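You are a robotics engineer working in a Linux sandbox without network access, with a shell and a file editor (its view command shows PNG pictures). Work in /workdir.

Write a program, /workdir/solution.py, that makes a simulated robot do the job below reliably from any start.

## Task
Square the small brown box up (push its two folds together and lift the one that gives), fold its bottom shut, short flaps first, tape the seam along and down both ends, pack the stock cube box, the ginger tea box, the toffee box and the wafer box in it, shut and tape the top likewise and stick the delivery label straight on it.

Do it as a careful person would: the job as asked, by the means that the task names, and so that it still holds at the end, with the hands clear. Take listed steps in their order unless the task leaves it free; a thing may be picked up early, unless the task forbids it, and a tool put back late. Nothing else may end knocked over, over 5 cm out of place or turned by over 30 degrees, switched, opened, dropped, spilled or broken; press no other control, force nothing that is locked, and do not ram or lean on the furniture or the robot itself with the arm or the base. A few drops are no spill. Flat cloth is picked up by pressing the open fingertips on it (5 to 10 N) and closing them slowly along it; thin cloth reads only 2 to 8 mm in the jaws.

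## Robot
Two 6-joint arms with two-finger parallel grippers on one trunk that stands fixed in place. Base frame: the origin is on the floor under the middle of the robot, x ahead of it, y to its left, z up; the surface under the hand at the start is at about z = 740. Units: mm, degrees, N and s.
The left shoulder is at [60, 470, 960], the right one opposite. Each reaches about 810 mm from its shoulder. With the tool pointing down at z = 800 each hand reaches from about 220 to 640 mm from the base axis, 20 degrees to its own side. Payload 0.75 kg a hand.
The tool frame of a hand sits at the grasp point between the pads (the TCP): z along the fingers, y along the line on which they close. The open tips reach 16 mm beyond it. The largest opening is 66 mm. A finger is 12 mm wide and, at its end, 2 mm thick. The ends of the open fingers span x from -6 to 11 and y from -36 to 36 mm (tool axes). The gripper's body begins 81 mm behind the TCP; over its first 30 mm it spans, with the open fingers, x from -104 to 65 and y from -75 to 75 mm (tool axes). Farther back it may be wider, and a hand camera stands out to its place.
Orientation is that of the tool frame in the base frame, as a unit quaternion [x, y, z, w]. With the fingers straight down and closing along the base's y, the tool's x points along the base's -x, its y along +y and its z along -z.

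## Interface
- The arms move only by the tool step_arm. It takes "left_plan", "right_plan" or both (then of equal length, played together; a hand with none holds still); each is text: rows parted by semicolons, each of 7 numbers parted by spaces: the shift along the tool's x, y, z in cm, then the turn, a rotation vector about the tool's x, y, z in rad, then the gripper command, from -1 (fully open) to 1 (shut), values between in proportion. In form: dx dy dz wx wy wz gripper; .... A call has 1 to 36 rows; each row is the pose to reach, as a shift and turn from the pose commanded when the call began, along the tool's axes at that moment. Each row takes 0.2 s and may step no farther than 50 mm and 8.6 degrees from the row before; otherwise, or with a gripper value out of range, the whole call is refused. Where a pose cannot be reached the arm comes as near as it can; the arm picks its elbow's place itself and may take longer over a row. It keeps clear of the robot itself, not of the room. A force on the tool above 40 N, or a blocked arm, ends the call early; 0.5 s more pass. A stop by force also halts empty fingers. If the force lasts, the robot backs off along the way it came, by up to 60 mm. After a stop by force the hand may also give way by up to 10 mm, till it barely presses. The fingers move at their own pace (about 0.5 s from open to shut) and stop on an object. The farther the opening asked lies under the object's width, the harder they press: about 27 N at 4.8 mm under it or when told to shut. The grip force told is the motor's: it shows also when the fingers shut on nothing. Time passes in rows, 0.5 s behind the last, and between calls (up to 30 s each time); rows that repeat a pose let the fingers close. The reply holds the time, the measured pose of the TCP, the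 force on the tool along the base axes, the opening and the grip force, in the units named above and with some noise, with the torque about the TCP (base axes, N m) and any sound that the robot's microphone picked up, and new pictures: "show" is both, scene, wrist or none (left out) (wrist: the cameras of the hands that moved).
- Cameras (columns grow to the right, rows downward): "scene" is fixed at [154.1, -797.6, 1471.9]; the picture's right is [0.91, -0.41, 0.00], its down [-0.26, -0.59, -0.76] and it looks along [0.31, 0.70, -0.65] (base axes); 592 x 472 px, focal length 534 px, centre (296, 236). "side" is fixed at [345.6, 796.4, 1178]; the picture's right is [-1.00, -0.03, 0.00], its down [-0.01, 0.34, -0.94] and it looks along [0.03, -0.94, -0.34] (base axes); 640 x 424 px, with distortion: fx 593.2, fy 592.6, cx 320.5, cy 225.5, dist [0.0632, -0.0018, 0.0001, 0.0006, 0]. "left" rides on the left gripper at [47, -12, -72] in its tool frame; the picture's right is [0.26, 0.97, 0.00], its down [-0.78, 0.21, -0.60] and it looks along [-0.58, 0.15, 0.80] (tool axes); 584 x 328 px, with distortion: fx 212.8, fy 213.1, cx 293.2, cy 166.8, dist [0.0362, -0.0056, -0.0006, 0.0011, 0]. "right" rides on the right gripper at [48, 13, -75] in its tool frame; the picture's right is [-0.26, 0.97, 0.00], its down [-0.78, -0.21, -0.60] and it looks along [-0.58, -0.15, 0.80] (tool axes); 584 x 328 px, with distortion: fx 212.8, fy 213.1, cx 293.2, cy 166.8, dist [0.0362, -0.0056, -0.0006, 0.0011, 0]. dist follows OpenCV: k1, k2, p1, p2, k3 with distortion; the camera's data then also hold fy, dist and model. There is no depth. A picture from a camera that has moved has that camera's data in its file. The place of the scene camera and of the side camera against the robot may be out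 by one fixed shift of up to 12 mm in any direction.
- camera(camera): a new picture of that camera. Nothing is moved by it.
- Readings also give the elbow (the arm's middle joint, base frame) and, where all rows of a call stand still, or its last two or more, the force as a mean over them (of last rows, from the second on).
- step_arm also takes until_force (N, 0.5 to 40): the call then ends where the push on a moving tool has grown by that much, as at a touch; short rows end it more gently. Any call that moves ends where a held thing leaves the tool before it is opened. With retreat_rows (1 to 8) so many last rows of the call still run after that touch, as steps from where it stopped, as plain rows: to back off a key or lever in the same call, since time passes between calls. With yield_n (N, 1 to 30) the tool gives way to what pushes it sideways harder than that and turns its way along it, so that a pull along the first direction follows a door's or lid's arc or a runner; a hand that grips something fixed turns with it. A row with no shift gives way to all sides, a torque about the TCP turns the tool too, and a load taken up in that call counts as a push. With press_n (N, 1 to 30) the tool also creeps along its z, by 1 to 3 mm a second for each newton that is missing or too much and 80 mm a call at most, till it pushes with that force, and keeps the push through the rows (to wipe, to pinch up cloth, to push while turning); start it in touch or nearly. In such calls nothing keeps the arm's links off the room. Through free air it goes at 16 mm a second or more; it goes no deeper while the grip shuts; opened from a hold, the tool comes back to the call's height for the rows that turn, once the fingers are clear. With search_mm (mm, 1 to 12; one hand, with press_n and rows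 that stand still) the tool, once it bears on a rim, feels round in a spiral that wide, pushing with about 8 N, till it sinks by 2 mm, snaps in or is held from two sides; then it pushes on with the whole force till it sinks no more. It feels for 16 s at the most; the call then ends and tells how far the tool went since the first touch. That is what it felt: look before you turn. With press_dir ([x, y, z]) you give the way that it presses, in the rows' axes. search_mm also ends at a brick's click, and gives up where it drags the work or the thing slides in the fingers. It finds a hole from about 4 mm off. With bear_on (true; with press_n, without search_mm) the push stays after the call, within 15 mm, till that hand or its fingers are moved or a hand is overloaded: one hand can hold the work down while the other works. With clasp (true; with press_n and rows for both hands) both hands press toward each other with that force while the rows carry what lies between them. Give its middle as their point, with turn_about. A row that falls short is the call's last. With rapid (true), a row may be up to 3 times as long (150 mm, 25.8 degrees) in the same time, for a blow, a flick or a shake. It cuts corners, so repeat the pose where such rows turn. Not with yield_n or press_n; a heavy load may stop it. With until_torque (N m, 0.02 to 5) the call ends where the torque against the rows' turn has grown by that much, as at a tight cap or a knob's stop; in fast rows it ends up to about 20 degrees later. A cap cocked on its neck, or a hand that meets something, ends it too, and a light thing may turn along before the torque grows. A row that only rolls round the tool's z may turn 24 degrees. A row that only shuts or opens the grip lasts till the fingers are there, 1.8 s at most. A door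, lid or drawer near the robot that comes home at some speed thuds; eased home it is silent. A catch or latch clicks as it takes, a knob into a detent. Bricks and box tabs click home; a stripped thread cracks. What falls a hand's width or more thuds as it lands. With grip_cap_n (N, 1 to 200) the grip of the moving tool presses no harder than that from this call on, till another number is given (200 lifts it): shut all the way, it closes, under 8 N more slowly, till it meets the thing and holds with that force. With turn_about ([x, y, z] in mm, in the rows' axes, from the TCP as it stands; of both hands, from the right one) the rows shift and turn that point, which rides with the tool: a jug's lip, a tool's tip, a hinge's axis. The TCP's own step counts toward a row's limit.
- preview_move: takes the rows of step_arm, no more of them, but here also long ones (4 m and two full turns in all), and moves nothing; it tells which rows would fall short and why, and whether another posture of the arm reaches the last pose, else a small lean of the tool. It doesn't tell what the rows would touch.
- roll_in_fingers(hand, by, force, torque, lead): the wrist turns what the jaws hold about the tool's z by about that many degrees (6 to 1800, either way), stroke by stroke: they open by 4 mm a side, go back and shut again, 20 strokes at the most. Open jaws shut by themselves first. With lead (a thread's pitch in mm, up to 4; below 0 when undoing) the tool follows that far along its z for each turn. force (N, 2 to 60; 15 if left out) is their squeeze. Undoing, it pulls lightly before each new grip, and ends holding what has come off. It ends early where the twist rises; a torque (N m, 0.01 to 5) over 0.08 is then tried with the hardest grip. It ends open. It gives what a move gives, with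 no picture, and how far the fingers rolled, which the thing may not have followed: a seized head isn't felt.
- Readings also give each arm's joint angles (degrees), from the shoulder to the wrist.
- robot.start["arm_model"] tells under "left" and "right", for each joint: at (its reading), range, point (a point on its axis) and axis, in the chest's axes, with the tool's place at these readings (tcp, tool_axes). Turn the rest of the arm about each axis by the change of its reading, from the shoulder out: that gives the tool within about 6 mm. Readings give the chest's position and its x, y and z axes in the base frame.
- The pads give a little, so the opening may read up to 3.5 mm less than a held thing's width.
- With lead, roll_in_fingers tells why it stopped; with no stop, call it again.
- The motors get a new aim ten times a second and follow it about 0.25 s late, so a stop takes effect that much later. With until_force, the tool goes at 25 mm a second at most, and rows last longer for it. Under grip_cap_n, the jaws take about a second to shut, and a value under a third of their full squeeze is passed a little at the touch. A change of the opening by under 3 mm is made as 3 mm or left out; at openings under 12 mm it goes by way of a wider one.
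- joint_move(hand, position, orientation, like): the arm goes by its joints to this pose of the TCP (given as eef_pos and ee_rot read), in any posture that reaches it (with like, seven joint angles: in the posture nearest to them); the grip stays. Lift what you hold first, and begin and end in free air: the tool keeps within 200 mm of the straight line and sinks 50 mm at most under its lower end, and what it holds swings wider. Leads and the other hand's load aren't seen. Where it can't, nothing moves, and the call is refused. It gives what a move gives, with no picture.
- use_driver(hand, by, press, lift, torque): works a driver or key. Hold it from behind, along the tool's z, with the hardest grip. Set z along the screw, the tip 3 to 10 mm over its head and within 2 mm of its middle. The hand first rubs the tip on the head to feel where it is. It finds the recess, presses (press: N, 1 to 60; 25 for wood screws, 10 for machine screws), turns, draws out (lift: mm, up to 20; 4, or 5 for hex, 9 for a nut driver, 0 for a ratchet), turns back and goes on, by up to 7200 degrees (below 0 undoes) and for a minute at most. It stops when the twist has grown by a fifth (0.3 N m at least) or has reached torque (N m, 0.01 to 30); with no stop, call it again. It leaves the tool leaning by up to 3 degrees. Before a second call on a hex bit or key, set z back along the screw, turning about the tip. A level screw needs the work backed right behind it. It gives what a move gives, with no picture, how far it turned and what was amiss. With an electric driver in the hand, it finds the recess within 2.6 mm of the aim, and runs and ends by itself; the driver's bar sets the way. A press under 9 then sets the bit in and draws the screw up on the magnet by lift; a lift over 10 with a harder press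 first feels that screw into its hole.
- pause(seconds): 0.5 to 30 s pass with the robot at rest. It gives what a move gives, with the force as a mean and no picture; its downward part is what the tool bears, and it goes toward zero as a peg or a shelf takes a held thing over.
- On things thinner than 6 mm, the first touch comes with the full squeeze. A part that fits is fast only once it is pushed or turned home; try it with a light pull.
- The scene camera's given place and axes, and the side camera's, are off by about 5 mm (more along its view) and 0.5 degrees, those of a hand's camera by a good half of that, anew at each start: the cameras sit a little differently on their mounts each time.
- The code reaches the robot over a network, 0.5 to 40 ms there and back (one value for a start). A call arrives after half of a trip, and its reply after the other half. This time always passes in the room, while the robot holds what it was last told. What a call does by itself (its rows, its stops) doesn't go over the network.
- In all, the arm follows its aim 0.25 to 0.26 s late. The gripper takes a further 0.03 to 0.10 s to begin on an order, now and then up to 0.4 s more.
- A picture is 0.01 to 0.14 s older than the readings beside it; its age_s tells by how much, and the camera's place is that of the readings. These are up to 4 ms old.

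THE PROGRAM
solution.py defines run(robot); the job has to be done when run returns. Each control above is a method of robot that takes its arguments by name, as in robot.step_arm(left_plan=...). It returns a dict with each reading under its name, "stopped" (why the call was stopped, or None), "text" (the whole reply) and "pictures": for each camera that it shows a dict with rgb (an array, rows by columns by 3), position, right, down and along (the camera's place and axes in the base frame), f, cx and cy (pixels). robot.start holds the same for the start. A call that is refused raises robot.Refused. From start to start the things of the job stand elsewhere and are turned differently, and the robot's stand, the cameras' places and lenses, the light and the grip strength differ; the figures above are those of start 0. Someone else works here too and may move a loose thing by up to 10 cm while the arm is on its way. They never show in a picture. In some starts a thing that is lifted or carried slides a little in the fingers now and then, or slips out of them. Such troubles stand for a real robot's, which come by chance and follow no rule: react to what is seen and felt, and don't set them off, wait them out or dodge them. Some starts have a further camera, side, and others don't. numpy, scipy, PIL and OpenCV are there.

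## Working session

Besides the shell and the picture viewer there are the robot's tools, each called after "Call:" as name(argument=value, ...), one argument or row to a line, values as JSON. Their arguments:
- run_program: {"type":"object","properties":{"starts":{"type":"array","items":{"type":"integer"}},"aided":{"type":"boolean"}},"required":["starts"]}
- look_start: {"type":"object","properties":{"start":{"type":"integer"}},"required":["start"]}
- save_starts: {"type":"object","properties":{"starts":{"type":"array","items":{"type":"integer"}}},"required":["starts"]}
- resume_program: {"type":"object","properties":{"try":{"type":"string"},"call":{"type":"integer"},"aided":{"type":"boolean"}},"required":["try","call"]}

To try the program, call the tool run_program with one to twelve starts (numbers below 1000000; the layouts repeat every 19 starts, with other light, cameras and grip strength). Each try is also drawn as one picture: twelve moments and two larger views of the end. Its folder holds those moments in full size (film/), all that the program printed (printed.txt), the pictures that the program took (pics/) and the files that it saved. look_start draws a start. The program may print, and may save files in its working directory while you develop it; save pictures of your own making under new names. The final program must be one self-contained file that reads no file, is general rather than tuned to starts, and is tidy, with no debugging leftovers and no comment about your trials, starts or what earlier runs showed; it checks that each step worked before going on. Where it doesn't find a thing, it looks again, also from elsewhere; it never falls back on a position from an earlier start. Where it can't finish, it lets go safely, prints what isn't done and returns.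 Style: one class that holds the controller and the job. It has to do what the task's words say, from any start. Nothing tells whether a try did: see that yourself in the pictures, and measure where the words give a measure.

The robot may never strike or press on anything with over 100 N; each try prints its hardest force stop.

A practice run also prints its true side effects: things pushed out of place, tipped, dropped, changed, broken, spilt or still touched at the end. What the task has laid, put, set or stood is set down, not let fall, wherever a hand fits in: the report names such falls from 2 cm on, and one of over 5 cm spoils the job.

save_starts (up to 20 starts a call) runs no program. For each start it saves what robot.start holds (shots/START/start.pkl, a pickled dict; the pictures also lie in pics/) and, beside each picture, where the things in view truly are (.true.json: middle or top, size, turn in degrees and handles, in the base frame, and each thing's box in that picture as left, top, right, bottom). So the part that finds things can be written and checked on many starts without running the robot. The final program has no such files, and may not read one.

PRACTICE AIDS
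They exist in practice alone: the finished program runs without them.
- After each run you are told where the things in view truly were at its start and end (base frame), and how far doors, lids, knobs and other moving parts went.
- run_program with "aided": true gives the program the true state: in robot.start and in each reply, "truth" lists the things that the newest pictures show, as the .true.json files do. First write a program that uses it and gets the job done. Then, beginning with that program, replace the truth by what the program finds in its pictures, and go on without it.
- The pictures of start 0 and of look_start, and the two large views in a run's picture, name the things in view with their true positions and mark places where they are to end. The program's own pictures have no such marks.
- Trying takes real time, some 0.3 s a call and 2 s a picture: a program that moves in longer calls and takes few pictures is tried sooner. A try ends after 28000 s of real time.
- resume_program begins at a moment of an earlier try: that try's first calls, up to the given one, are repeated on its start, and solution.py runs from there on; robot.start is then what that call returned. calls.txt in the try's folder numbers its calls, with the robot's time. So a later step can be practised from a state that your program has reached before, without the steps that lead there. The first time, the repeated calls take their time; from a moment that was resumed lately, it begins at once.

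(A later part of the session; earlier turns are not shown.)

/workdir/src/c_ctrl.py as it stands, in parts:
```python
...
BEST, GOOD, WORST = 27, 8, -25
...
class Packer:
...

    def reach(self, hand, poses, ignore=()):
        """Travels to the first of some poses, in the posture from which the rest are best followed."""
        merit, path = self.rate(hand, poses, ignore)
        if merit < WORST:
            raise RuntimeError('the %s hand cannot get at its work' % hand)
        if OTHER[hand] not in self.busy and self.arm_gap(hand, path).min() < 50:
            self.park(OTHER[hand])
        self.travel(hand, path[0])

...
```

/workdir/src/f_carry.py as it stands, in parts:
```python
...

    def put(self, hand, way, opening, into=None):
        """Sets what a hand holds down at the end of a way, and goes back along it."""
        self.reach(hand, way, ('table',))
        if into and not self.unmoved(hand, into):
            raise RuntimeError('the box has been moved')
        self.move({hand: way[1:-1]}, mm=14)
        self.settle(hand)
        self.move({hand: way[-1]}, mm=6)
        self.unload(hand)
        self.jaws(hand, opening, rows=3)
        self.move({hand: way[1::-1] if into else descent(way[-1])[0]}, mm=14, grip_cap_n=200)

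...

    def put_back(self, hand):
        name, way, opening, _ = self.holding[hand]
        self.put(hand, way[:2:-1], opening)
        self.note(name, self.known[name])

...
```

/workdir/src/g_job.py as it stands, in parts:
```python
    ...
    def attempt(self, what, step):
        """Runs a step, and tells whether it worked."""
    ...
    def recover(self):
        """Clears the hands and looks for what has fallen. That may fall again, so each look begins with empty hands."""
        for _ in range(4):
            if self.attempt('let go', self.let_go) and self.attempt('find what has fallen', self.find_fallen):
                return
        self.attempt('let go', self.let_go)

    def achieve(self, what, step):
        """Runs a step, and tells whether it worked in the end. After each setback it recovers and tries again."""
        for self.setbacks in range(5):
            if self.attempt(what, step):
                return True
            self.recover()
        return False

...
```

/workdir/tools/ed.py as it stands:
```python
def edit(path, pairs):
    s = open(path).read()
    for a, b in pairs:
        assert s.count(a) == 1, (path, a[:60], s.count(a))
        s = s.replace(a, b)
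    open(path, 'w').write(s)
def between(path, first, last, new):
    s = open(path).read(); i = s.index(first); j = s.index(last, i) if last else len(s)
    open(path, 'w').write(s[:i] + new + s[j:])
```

```bash
cd /workdir && sed -n 1,60p src/c_ctrl.py; sed -n '/^def gun_grip/,/^def taping(/p' src/b_ways.py; sed -n 76,176p src/f_carry.py
```

```text
# ------------------------------------------------------------------ the controller and the job
# A way is a list of tool poses, and a script gives one for each option (cost, ...). A way's merit grows with what the
# joints have to spare and with the room round the arm.

BEST, GOOD, WORST = 27, 8, -25
PACKING_GRIPS = [(pitch / 4 - 2, pitch, 0, side) for pitch in (8, 15) for side in (1, -1)]
SHIFTING_GRIPS = [(abs(pitch) / 8 + abs(roll) / 1.5, pitch, roll, side) for pitch in (0, 12, -12, 24, -24, 36)
                  for roll in (0, 9, -9, 17, -17, 23, -23, 28, -28) for side in (1, -1)]
LEVEL_GRIPS = [grip for grip in SHIFTING_GRIPS if abs(grip[2]) < 12]
GUN_LIFTS = [(abs(aside - 76) / 10 - turn / 8 + nearer / 15, aside, turn, nearer)
             for aside in (76, 60) for turn in (0, -20, -40, -50, -60) for nearer in (0, 50, 100)]


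def least(merits):
    """The least of some merits; once one is hopeless, the rest are not worked out."""
    found = BEST
    for merit in merits:
        found = min(found, merit)
        if found < WORST:
            break
    return found


def crossing(a, b):
    """The corners of a joint path from a to b. Where the wrist comes straight, no other joint moves."""
    if a[4] * b[4] >= 0:
        return [a, b]
    straight = a + (b - a) * a[4] / (a[4] - b[4])
    return [a, *[straight + np.sign(a[4]) * bend * np.eye(6)[4] for bend in (.16, .035, -.095, -.16)], b]


class Packer:
    """The two arms, what is known of the table, and the job."""

    def __init__(self, robot):
        self.robot = robot
        self.reading = robot.start
        self.random = np.random.default_rng(0)
        # Calibration: joint offsets, shift of the arm's base, pose of the camera on the hand.
        self.offset = {h: np.zeros(6) for h in SIDE}
        self.base = {h: np.zeros(3) for h in SIDE}
        self.mount = dict(MOUNT)
        self.cast = {}
        self.dazzled = {h for h in SIDE if np.percentile(robot.start['pictures'][h]['rgb'], 65) > 230}
        # Control: wanted joint readings, their last direction, a correction, and the pose last commanded.
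        self.wanted = {h: self.joints(h) for h in SIDE}
        self.way = {h: np.zeros(6) for h in SIDE}
        self.trim = {h: np.zeros(6) for h in SIDE}
        self.load = {h: np.zeros(4) for h in SIDE}
        self.command = {h: forward(h, q - lag(h, q, 0, self.load[h])) for h, q in self.wanted.items()}
        self.opening = {h: OPEN for h in SIDE}
        self.adrift = set()
        # The room: each thing's numbers and blocks, balls round what each hand holds, and the hands that are at work.
        self.known = {}
        self.stance = 'flat'
        self.table = None
        self.solids = {'stand': [block(pose(), [-200, -800, 700], [STAND, 800, 836])],
                       'shoulders': [block(pose(p), [-90, -90, -150], [ahead, 90, top])
def gun_grip(slant):
    return tip([slant / 2 - 42.5, -18, -18], axes(lean(EX, slant), y=-EY))


def gun_drawing(x, place, along, slant, turn):
    grip = shifted(gun_grip(slant), -along * EX) @ pose(R=rot(UP, turn))
    return [*descent(gun_pose(x) @ grip), gun_pose(place) @ grip]


def gun_hanging(x, place, along, slant, turn, around):
    """Held lightly by its handle's end, the gun swings down in the jaws. So it is turned, and laid down nose first."""
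    def hand(point, toward, slant, turn):
        return pose(point, rot(UP, toward) @ gun_grip(slant)[:3, :3] @ rot(UP, turn))
    pivot, over = [-40 - along, -18, 0], 180 * round(x[3])
    start = np.r_[apply(gun_pose(x), pivot)[:2], TABLE + 26]
    arc = [apply(gun_pose(place) @ about([154, 0, -29], EY, a), pivot) for a in (80, 70, 58, 45, 30, 15, 0)]
    first, last = (np.r_[p[:2], arc[0][2] + 25] for p in (start, arc[0]))
    return [*descent(hand(start, x[2], slant, turn)), hand(first, x[2], 0, turn),
            hand((first + last) / 2, x[2] + (wrap(place[2] + over - x[2]) + around) / 2, 0, turn),
            *[hand(p, place[2], a, turn + over) for p, a in zip([last, last, *arc], (0, 30, 30, 30, 30, 20, 10, 0, 0))]]


def gun_picking(x, slant, aside, turn, nearer):
    """The gun is gripped, drawn nearer and round, and rolled up on its sole: lifted as it lies, it would tip."""
    G, grip = gun_pose(x + [-nearer, 0, turn, 0]), gun_grip(slant)
    way = [G @ about([148, -57, -29], rot(UP, -aside) @ EY, a) @ grip for a in (0, 17, 34, 51, 68)]
    lifted = about(way[-1][:3, 3], rot(UP, x[2] + turn - aside) @ EY, 10) @ way[-1]
    return [*descent(gun_pose(x) @ grip), gun_pose(x) @ grip, *way, shifted(lifted, 60 * UP)]


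def dragging(point, pull, turn, slant=6):
    """The shut right hand comes down on a point, goes along and rises."""
    return [tip(point + share * pull + z * UP, rot(UP, turn) @ axes(lean(EX, slant), x=EY))
            for share, z in ((0, 41), (0, 0), (1, 0), (1, 41))]


def dragged(x, along, pull):
    """Where that leaves the carton, which trails behind the finger, less so from its left end."""
    turned = x[2] + math.degrees(pull @ lying(x)[:3, 1] * max(along, along / 2) / (along ** 2 + 110 ** 2))
    return np.r_[(apply(lying(x), along * EX) + pull - rot(UP, turned) @ EX * along)[:2], turned]


def squaring_stop(x, heel, slant, side):
    """The shut left hand at the flat carton's left fold: above, down on the table, following the rising wall, off."""
    F = lying(x) @ pose([-185, 0, 0])
    steps = [(-14, 55, slant), (-11, -2, slant), (-5, 8, slant), (26, 14, 36), (45, 27, 43),
             (14, 32, 43), (-75, 125, 43)]
    return [F @ tip([u, 0, z], rot(EX, heel) @ axes(lean(EX, a), x=side * EY)) for u, z, a in steps]


def squaring_lift(x, slant, y, side):
    """The open right hand pushes the right fold and lifts it, then both tips bend the tube past square.

    The carton only buckles open if it is pushed right at the crease: one tip lies on it and sets the other's height.
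    """
    def arc(angle, pivot, radius, height=0.0):
        return pivot + radius * cos(angle), height + (radius - height) * sin(angle)
    steps = [(383, 70), (383, 3.5), (358, 3.5), *[arc(a, 209, 150, 3.5) for a in (6, 12, 20)], arc(30, 207, 150, 3.5),
             arc(45, 211, 150, 3.5), arc(60, 211, 150, 3.5), arc(75, 242, 148), arc(90, 268, 146), arc(90, 270, 142),
             arc(105, 272, 139), arc(120, 274, 140), arc(135, 276, 142),
             *[arc(a, 275, 152) for a in (125, 113, 101, 90)], (300, 160), (320, 215)]
    F = lying(x) @ pose([-191, 0, 0])
    return [F @ tip([u, y, z], axes(lean(-EX, slant if k < 7 else 6), y=side * EX), 33 * side)
            for k, (u, z) in enumerate(steps)]


def squared(x):
    """The tube that squaring makes of a flat carton."""
    return np.r_[apply(lying(x), [4, 0, 0])[:2], x[2] + 90, 13, np.zeros(4)]


def standing_up(x, B, along, slant, side):
    """A pinch on the upper one of the tube's bottom flaps, and the way that stands the tube at B by it."""
    L, flap = box_pose('tube', x), hinge(RIGHT, 0, x[3]) @ pose([0, along, 30])
    lifting, hanging = (flap @ pose(R=rot(EY, a)) @ tip([0, 0, 0], axes(lean(-EY, slant), y=side * EX))
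                        for a in (-18, 0))
    way = [(L, 880, 0), (between(L, B, .4), 935, .5), (B, 925, 1), (B, B[2, 3], 1)]
    way = [pose([*T[:2, 3], z], T[:3, :3]) @ between(lifting, hanging, share) for T, z, share in way]
    return [back(L @ lifting, 65), L @ lifting, *way, back(way[-1], 80)]


def folding(B, crease, short, side, slant):
    """The shut hand folds a flap by bearing on its edge with the fingers' flank; a short one far past level.

    The flank slopes so much that it presses the light box down more than it pushes it away.
    """
    steps = [(a, 36, sink, 77) for a, sink in ((-3, -40), (-3, -4), (3, 8), (15, 8), (30, 6), (45, 5), (60, 4))]
    steps += [(76, 18, 3, 76)] + ([(92, 5, 2, 72), (112, 5, 2, 68), (130, 5, 2, 66)] if short else [(91, -15, 8, 74)])
    poses = []
    for angle, tilt, sink, radius in steps:
        edge = rot(EY, angle) @ [0, 0 if short else -55, radius]
        point = edge - rot(EY, max(angle, tilt + 23)) @ [4.5, 0, 22] - sink * UP
        poses.append(B @ crease @ tip(point, rot(EY, tilt) @ axes(lean(EY, slant), y=side * EX)))
    return poses


def folding_level(B, crease, along, turn):
    """The open left hand, nearly level, folds the left flap by its edge and draws back."""
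    steps = [(-4, 4, -35), (-4, 4, -4), (0, 5, 8), (15, 11, 9), (30, 16, 7), (45, 19, 6), (60, 23, 5), (76, 27, 4),
             (92, 31, 4), (76, 27, 4), (60, 23, 5), (50, 20, -20), (25, 30, -55)]
    return [B @ crease @ pose(rot(EY, a) @ [0, along, 76] - sink * UP, rot(UP, turn) @ axes(lean(EX, 90 - pitch), x=UP))
            @ pose([13.5, 0, 6]) for a, pitch, sink in steps]


def holding_short(B):
    """The open right hand holds both short flaps down: a tip on the far one, a flank on the near one.

    It comes down heeled over, so that its body passes inside the right flap.
    """
    return [B @ tip([x, -41, z], rot(EX, -heel) @ axes(lean(EX, 25), x=EY), 33)
            for x, z, heel in ((52, 170, 5), (52, 80, 10), (48, 42, 10), (48, 42, 0))]


def holding_long(B, side, turn):
    """The open left hand closes the left flap and ends with a fingertip on each long flap."""
    R = rot(UP, turn) @ axes(lean(-EY, 48), y=side * EX)
    return [B @ tip(apply(hinge(LEFT), rot(EY, a) @ [-3, 5, radius]) + z * UP, R, 33 * side)
            for a, radius, z in ((36, 56, 45), (36, 56, 2), (60, 56, -2), (75, 56, -5), (90, 56, -22), (90, 53, -38))]


def holding_aside(start, B, turn):
    """The left hand leaves the seam to the gun and holds the box beside it."""
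    R = rot(UP, turn) @ axes(lean(-EY, 55), y=np.sign(start[:3, 1] @ B[:3, 0]) * EX)
    return [start, shifted(start, 50 * UP)] + [B @ tip([40 - turn, 59 + turn / 8, TOP + z], R) for z in (25, -38)]


def taping(B, x, z, slope, askew=0, heel=0):

    def grip_for(self, hand, name, solid, grips):
        """The best of some grips on one of the goods, and its merit."""
        return self.best(grips, lambda *grip: self.rate(hand, goods_picking(solid, *grip), (name, 'table'), OPEN)[0])

    def lift_goods(self, hand, name, grips):
        """Picks up one of the goods, and gives the tool's pose in its frame."""
        def script(*grip):
            return goods_picking(self.solids[name][0], *grip)
        half = self.solids[name][0][1]
        pitch, _, side = self.take(hand, name, script, grips, 2 * half[1] - 1, OPEN, 6)
        grip = shifted(goods_grip(half, pitch, 0, side), (self.at(hand) - self.aim(hand))[2, 3] * UP)
        self.load[hand] = GOODS_LOAD
        self.held[hand] = np.array([[*apply(inv(grip), [x, 0, 0]), half[2]] for x in (-24, 0, 24)])
        self.move({hand: self.holding[hand][1][4:]}, mm=14)
        return grip

    def handy(self, name, x):
        """The merit of the right hand's grip for packing one of the goods that lies at x."""
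        return self.grip_for('right', name, goods_solids(name, x)[0], PACKING_GRIPS)[1]

    def free_spots(self, name):
        """The spots on the left of the table where one of the goods would lie clear of everything."""
        spots = [np.r_[x, y, turn, self.known[name][3]] for y in np.arange(-40, self.table[1] - 50, 40)
                 for x in np.arange(max(self.table[0] + 38, 265), 510, 45) for turn in range(-165, 180, 45)]
        return [x for x in spots if gap(goods_solids(name, x)[0], self.obstacles((name,))) > 25]

    def draw_goods(self, name, free=lambda x: True):
        """Draws one of the goods nearer, best to a free spot, if it can only be gripped askew, or else not at all."""
        def script(x, *grip):
            return goods_picking(self.solids[name][0], *grip)[:3] + goods_picking(goods_solids(name, x)[0], *grip)[2:3]

        def liftable(x):
            return max(self.grip_for(hand, name, goods_solids(name, x)[0], LEVEL_GRIPS)[1] for hand in SIDE)

        def merits(x):
            for share in (1, .5):
                yield 3 * gap(goods_solids(name, start + share * (x - start))[0], self.obstacles((name,))) - 45 * share
            if gripped:
                yield self.rate(hand, script(x, *grips[hand][0]), (name, 'table'), OPEN)[0] + 15
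            yield liftable(x) - 12 * (not free(x))
        start, (solid,) = self.known[name], self.solids[name]
        if liftable(start) >= 0:
            return
        grips = {hand: self.grip_for(hand, name, solid, SHIFTING_GRIPS) for hand in SIDE}
        hand = max(SIDE, key=lambda h: grips[h][1])
        gripped = grips[hand][1] > -12
        across, turns = (range(-40, 81, 40), range(-75, 76, 25)) if gripped else (range(-40, 161, 40), [0])
        places = [start + [*shift, 0] for shift in itertools.product(range(-120, 41, 40), across, turns)]
        (place,), _ = self.best([(math.dist(x[:2], (430, 60)) / 20 + abs(x[2] - start[2]) / 15, x) for x in places],
                                lambda x: least(merits(x)))
        if gripped:
            options = [(cost, place, *grip) for cost, *grip in SHIFTING_GRIPS]
            self.draw(hand, name, script, options, 2 * solid[1][1], OPEN, 6)
        else:
            top = np.r_[self.see('right', name)[:2], TABLE + 2 * solid[1][2] + 4]
            self.drag(name, top, np.r_[place[:2] - top[:2], 0], range(-180, 180, 30), 6, (20, 32, 44, -20, -32, -44))
            self.note(name, place)
            self.see('right', name)

    def shift_goods(self, name, spots):
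        """Sets one of the goods on one of some spots, best where the right hand can take it; tells whether it could."""
        def spot_for(hand, grip):
            def merit(x):
                way = descent(goods_solids(name, x)[0][0] @ grip)
                found = self.rate(hand, way, (name, 'table'), OPEN, load=GOODS_LOAD)[0]
                return found if found < WORST else found + np.clip(self.handy(name, x) - 20, -12, 0)
            return self.best([(abs(x[1]) / 100 + max(self.table[0] + 75 - x[0], 0) / 8, x) for x in spots], merit)
        self.draw_goods(name)
        solid, = self.solids[name]
        grips = {hand: self.grip_for(hand, name, solid, SHIFTING_GRIPS) for hand in SIDE}
        merits = {hand: merit - abs(roll) / 1.5 + 4 * SIDE[hand] for hand, ((pitch, roll, side), merit) in grips.items()
                  if merit > WORST and spot_for(hand, goods_grip(solid[1], pitch, 0, side))[1] > -12}
        if not merits:
            return False
        hand = max(merits, key=merits.get)
        grip = self.lift_goods(hand, name, SHIFTING_GRIPS)
        (spot,), _ = spot_for(hand, grip)
        self.put(hand, descent(goods_solids(name, spot)[0][0] @ grip), OPEN)
        self.note(name, spot)
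        return True

    def choose_both(self, script, options, openings, ignore=()):
        """The ways that a script gives the two hands for the best of its options, and their merit."""
        def merits(*option):
            for hand, opening in zip(SIDE, openings):
                yield self.rate(hand, script(hand, *option), ('box', *ignore), opening)[0]
        option, merit = self.best(options, lambda *o: least(merits(*o)))
        return {hand: script(hand, *option) for hand in SIDE}, merit

    def together(self, ways, openings, ignore=('box',)):
        """Takes both hands to the beginnings of their ways."""
        for hand, opening in zip(SIDE, openings):
            self.opening[hand] = opening
            self.reach(hand, ways[hand], ignore)
            self.busy.add(hand)
        self.busy.clear()

    def both(self, ways, first, last, mm):
        """Moves both hands through a stretch of their ways."""
        self.move({hand: ways[hand][first:last + 1] for hand in SIDE}, mm=mm, deg=6)
```

```bash
cd /workdir && python3 - <<'EOF'
exec(open('tools/ed.py').read())
edit('src/c_ctrl.py',[('''    def reach(self, hand, poses, ignore=()):''','''    def reach(self, hand, poses, ignore=(), worst=WORST):'''),
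('''        if merit < WORST:
            raise RuntimeError('the %s hand cannot get at its work' % hand)''','''        if merit < worst:
            raise RuntimeError('the %s hand cannot get at its work' % hand)''')])
edit('src/f_carry.py',[('''    def put(self, hand, way, opening, into=None):''','''    def put(self, hand, way, opening, into=None, worst=WORST):'''),
("self.reach(hand, way, ('table',))\n        if into","self.reach(hand, way, ('table',), worst)\n        if into"),
('''    def put_back(self, hand):
        name, way, opening, _ = self.holding[hand]
        self.put(hand, way[:2:-1], opening)''','''    def put_back(self, hand):
        """Sets what a hand holds down by the way that it came, however tight that was."""
        name, way, opening, _ = self.holding[hand]
        self.put(hand, way[:2:-1], opening, worst=20 * WORST)''')])
edit('src/g_job.py',[("            if self.attempt(what, step):\n                return True\n            self.recover()","            if not self.holding and self.attempt(what, step):\n                return True\n            self.recover()")])
EOF
for s in 267 268; do grep TROUBLE runs/111_start$s/log.txt | cut -c1-300; done; grep -E "red t" runs/111_start273/log.txt | head -3 | cut -c1-200;  grep -E "SAW tape gun" runs/111_start273/log.txt | head
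```

```text
TROUBLE 156 shut and tape its bottom RuntimeError('a move was stopped in row 5 (right hand): the held thing left the tool; the commanded pose is now the measured one') ['seal:2248', 'tape:2208', 'put_back:1490', 'put:1471', 'reach:1110', 'travel:1087', 'play:1016']
TROUBLE 196 turn it over RuntimeError('the left hand cannot get at its work') ['turn_over:1810', 'together:1604', 'reach:1107']
TROUBLE 490 shut and tape the top RuntimeError('the tape has gaps') ['seal:2250']
TROUBLE 85 square the box RuntimeError('the wafer box has tipped over') ['square:1763', 'lay_out:1756', 'make_room:1745', 'draw_goods:1563', 'draw:1495', 'take:1452']
TROUBLE 100 square the box RuntimeError('the wafer box has tipped over') ['square:1763', 'lay_out:1756', 'make_room:1745', 'draw_goods:1563', 'draw:1495', 'take:1452']
TROUBLE 273 shut and tape its bottom RuntimeError('the tape has gaps') ['seal:2250']
TROUBLE 361 shut and tape its bottom RuntimeError('the tape has gaps') ['seal:2250']
TROUBLE 592 pack 4 of the goods RuntimeError('the left hand cannot get at its work') ['pack:1924', 'next_goods:1907', 'shift_goods:1586', 'lift_goods:1520', 'take:1456', 'plan:1445', 'reach:1107']
213 seal/tape/take_gun/take/jaws:1461 t=554 | R [477 -498 765] e[-1 1 -1] F[-1 -0 5] w21.8 g33 | | red t [508 -472 769] y20 t0
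214 seal/tape/take_gun/move:2137 t=562 | R [382 -543 825] e[-1 1 2] F[-2 3 -1] w21.8 | | red t [425 -539 831] y7 t57
215 seal/tape/take_gun/move:2137 t=565 | R [386 -559 886] e[-2 1 -2] F[-0 0 -7] w21.8 | | red t [429 -559 889] y12 t78
SAW tape gun [513 -471 21 0] error [4 4 -0]
SAW tape gun [510 -468 21 0] error [1 7 -0]
SAW tape gun [566 -446 19 0] error [3 5 0]
SAW tape gun [564 -445 19 0] error [1 6 -0]
```

```bash
cd /workdir && grep -E "red t" runs/111_start273/log.txt | sed -n 8,16p | cut -c1-200; echo; ./lg 111_start268 248 273 | cut -c1-190 | grep -v "^fit"; echo; ./lg 111_start268 334 361 | cut -c1-190 | grep -v "^fit\|travel"
```

```text
220 seal/tape/take_gun/reach/travel:1110 t=597 | R [607 -285 1012] e[-0 -1 -1] F[-4 -1 -4] w21.8 | | red t [579 -278 970] y137 t95
238 seal/tape/move:2206 t=662 | L [439 -8 1014] e[0 -0 1] F[8 -6 1] w65.9 | | red t [167 -48 1050] y-24 t94
239 seal/tape/put_back/put/reach/travel:1110 t=670 | R [499 -388 1179] e[0 1 -1] F[5 2 -3] w21.8 | | red t [493 -386 1129] y73 t94
240 seal/tape/put_back/put/reach/travel:1110 t=678 | R [555 -378 1142] e[-1 1 -1] F[-4 1 -5] w21.8 | | red t [525 -356 1167] y108 t68
241 seal/tape/put_back/put/reach/travel:1110 t=685 | R [405 -563 905] e[0 -1 4] F[1 -2 -1] w34.3 | | red t [490 -538 866] y7 t86
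242 seal/tape/put_back/put/reach/travel:1110 t=686 | R [387 -560 889] e[-1 -0 1] F[-1 2 -2] w23.4 | | red t [477 -517 856] y16 t81
243 seal/tape/put_back/put/move:1474 t=691 | R [380 -488 781] e[12 -2 15] F[-9 -2 32] w21.8 | | red t [482 -475 773] y0 t6
248 seal/tape/put_back/put/move:1476 t=699 | R [484 -501 778] e[7 -2 12] F[-9 0 16] w21.8 | | red t [574 -454 773] y20 t6
249 seal/tape/put_back/put/jaws:1478 t=700 | R [479 -500 768] e[1 -1 2] F[-3 0 1] w43.7 g0 | | red t [563 -451 769] y19 t0

248 seal/tape/cut/<genexpr>/roll:2146 R [200 -9 1037] e[0 0 -6] F[-2 4 -7] w22.7 phi 58 t86 roller [-121 -44 -1] fk [-101 -2 4] box [14 -1 -1]
249 seal/tape/cut/<genexpr>/roll:2146 R [204 -10 1037] e[0 1 -6] F[-1 6 -6] w22.7 phi 58 t86 roller [-121 -41 -1] fk [-99 -1 3] box [14 -1 -1]
250 seal/tape/cut/<genexpr>/roll:2146 R [204 -13 1039] e[-3 1 -4] F[-2 6 -6] w22.7 fbf 90 phi 59 t87 roller [-121 -40 0] fk [-98 -3 5] box [14 -1 -1]
> 250 heard: snap
251 tape/roll:2146 R [172 12 1080] e[2 -1 -8] F[0 1 -7] w22.7 phi 63 t86 roller [-172 -38 37] fk [-150 -1 41] box [14 -1 -1]
252 seal/tape:2206 L [446 8 1016] e[2 0 3] F[8 -5 1] ftf 6 small [402 -72 866] y148 t90
253 reach/travel:1110 R [487 -320 1146] e[3 -4 -5] F[4 2 -3] w21.8 red t [470 -318 1098] y109 t88
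254 reach/travel:1110 R [497 -469 1061] e[-2 0 -4] F[-4 2 -4] w21.8 red t [470 -443 1095] y94 t64
255 reach/travel:1110 R [358 -675 888] e[-3 -1 1] F[-2 4 -3] w21.8 red t [400 -682 895] y-6 t77
257 put_back/put:1474 R [362 -599 764] e[-1 -2 -1] F[1 -1 -1] w21.8 red t [404 -597 770] y-16 t1
258 put/settle:1475 R [362 -597 764] e[0 0 -1] F[0 -2 0] w21.8
259 put_back/put:1476 R [365 -615 766] e[-2 -3 0] F[-3 2 0] w21.8 red t [403 -596 770] y4 t1
260 put/jaws:1478 R [366 -614 765] e[-2 -2 0] F[-3 3 2] w43.9 g0
261 put_back/put:1479 R [364 -614 873] e[-4 -2 -2] F[1 0 -3] w43.9
TAPED 1 True
264 go_to_any/travel:1096 R [424 -83 1011] e[2 -1 -6] F[4 2 0] btf -3
TAPED 0 True
TAPED -1 False
TROUBLE 273 shut and tape its bottom RuntimeError('the tape has gaps') ['seal:2250']
MARK T274 call 274

334 seal/tape/cut/<genexpr>/roll:2146 R [204 -41 1037] e[0 0 -6] F[-1 5 -6] w22.9 phi 57 t81 roller [-126 -66 4] fk [-96 -1 7] box [10 -12 0]
335 seal/tape/cut/<genexpr>/roll:2146 R [206 -43 1038] e[-1 0 -5] F[-2 6 -6] w22.9 phi 58 t80 roller [-124 -65 5] fk [-97 -1 6] box [10 -12 0]
336 seal/tape/cut/<genexpr>/roll:2146 R [207 -44 1039] e[-3 1 -4] F[-3 7 -5] w22.9 box [10 -12 0]
> 336 heard: snap
337 tape/roll:2146 R [171 -22 1081] e[0 0 -7] F[0 1 -8] w22.9 phi 63 t80 roller [-178 -62 41] fk [-151 -1 42] box [10 -12 0]
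338 seal/tape:2206 L [447 -2 1015] e[3 -2 2] F[7 -5 0] ftf 6 small [407 -83 866] y153 t90
343 put_back/put:1474 R [363 -602 766] e[-1 -3 0] F[1 -1 -1] w21.8 red t [406 -601 771] y-17 t1
344 put/settle:1475 R [363 -602 765] e[-1 -2 0] F[0 -1 0] w21.8
345 put_back/put:1476 R [367 -617 766] e[-2 -3 0] F[-3 2 -1] w21.8 red t [407 -600 771] y2 t2
346 put/jaws:1478 R [369 -617 767] e[0 -3 1] F[-2 1 2] w43.9 g0 red t [406 -601 769] y3 t0
347 put_back/put:1479 R [367 -616 873] e[-2 -2 -3] F[0 1 -4] w43.9
TAPED 1 True
TAPED 0 True
TAPED -1 False
TROUBLE 361 shut and tape its bottom RuntimeError('the tape has gaps') ['seal:2250']
MARK T362 call 362
```

```bash
cd /workdir && cmp solution.py bak/final110.py && echo same && diff -r bak/src110 src; wc -l src/*.py solution.py
```

```text
same
diff -r bak/src110/b_see.py src/b_see.py
37a38,44
> def allow_for_shade(view, colour, cast):
>     """Gives a colour to all pixels that have at least half its hue, however dark: so it looks inside the box."""
>     card, own = (SWATCHES[SWATCHES[:, 0] == COLOURS.index(name)][0, 1:] + cast for name in ('card', colour))
>     away = np.linalg.norm(np.dstack(view['layers'][:2]) - .9 * own - .1 * card, axis=2) / math.dist(own, card)
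>     view['colours'][(away < .38) & (view['colours'] != COLOURS.index('hidden'))] = COLOURS.index(colour)
> 
> 
diff -r bak/src110/c_ctrl.py src/c_ctrl.py
366c366
<     def reach(self, hand, poses, ignore=()):
---
>     def reach(self, hand, poses, ignore=(), worst=WORST):
369c369
<         if merit < WORST:
---
>         if merit < worst:
diff -r bak/src110/f_carry.py src/f_carry.py
35c35
<     def put(self, hand, way, opening, into=None):
---
>     def put(self, hand, way, opening, into=None, worst=WORST):
37c37
<         self.reach(hand, way, ('table',))
---
>         self.reach(hand, way, ('table',), worst)
54a55
>         """Sets what a hand holds down by the way that it came, however tight that was."""
56c57
<         self.put(hand, way[:2:-1], opening)
---
>         self.put(hand, way[:2:-1], opening, worst=20 * WORST)
diff -r bak/src110/g_job.py src/g_job.py
331,334c331,334
<         """The points in the box at which the right camera sees one of the goods. Shaded blue looks like the table."""
<         grid = np.mgrid[-95:96:10, -55:56:10, -12:-11].reshape(3, -1).T
<         colours = GOODS[name][0].replace('blue', 'blue table')
<         found = grid[self.shows(self.picture('right'), apply(self.box(), grid), colours)]
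---
>         """The points in the box at which the right camera sees one of the goods."""
>         grid, view = np.mgrid[-95:96:10, -55:56:10, -12:-11].reshape(3, -1).T, self.picture('right')
>         allow_for_shade(view, GOODS[name][0], self.cast['right'])
>         found = grid[self.shows(view, apply(self.box(), grid), GOODS[name][0])]
780c780
<             if self.attempt(what, step):
---
>             if not self.holding and self.attempt(what, step):
   212 src/a_geom.py
    43 src/b_box.py
   109 src/b_see.py
   133 src/b_things.py
   240 src/b_ways.py
   395 src/c_ctrl.py
   123 src/d_look.py
   179 src/e_find.py
   177 src/f_carry.py
   795 src/g_job.py
     4 src/z_run.py
  2402 solution.py
  4812 total
```

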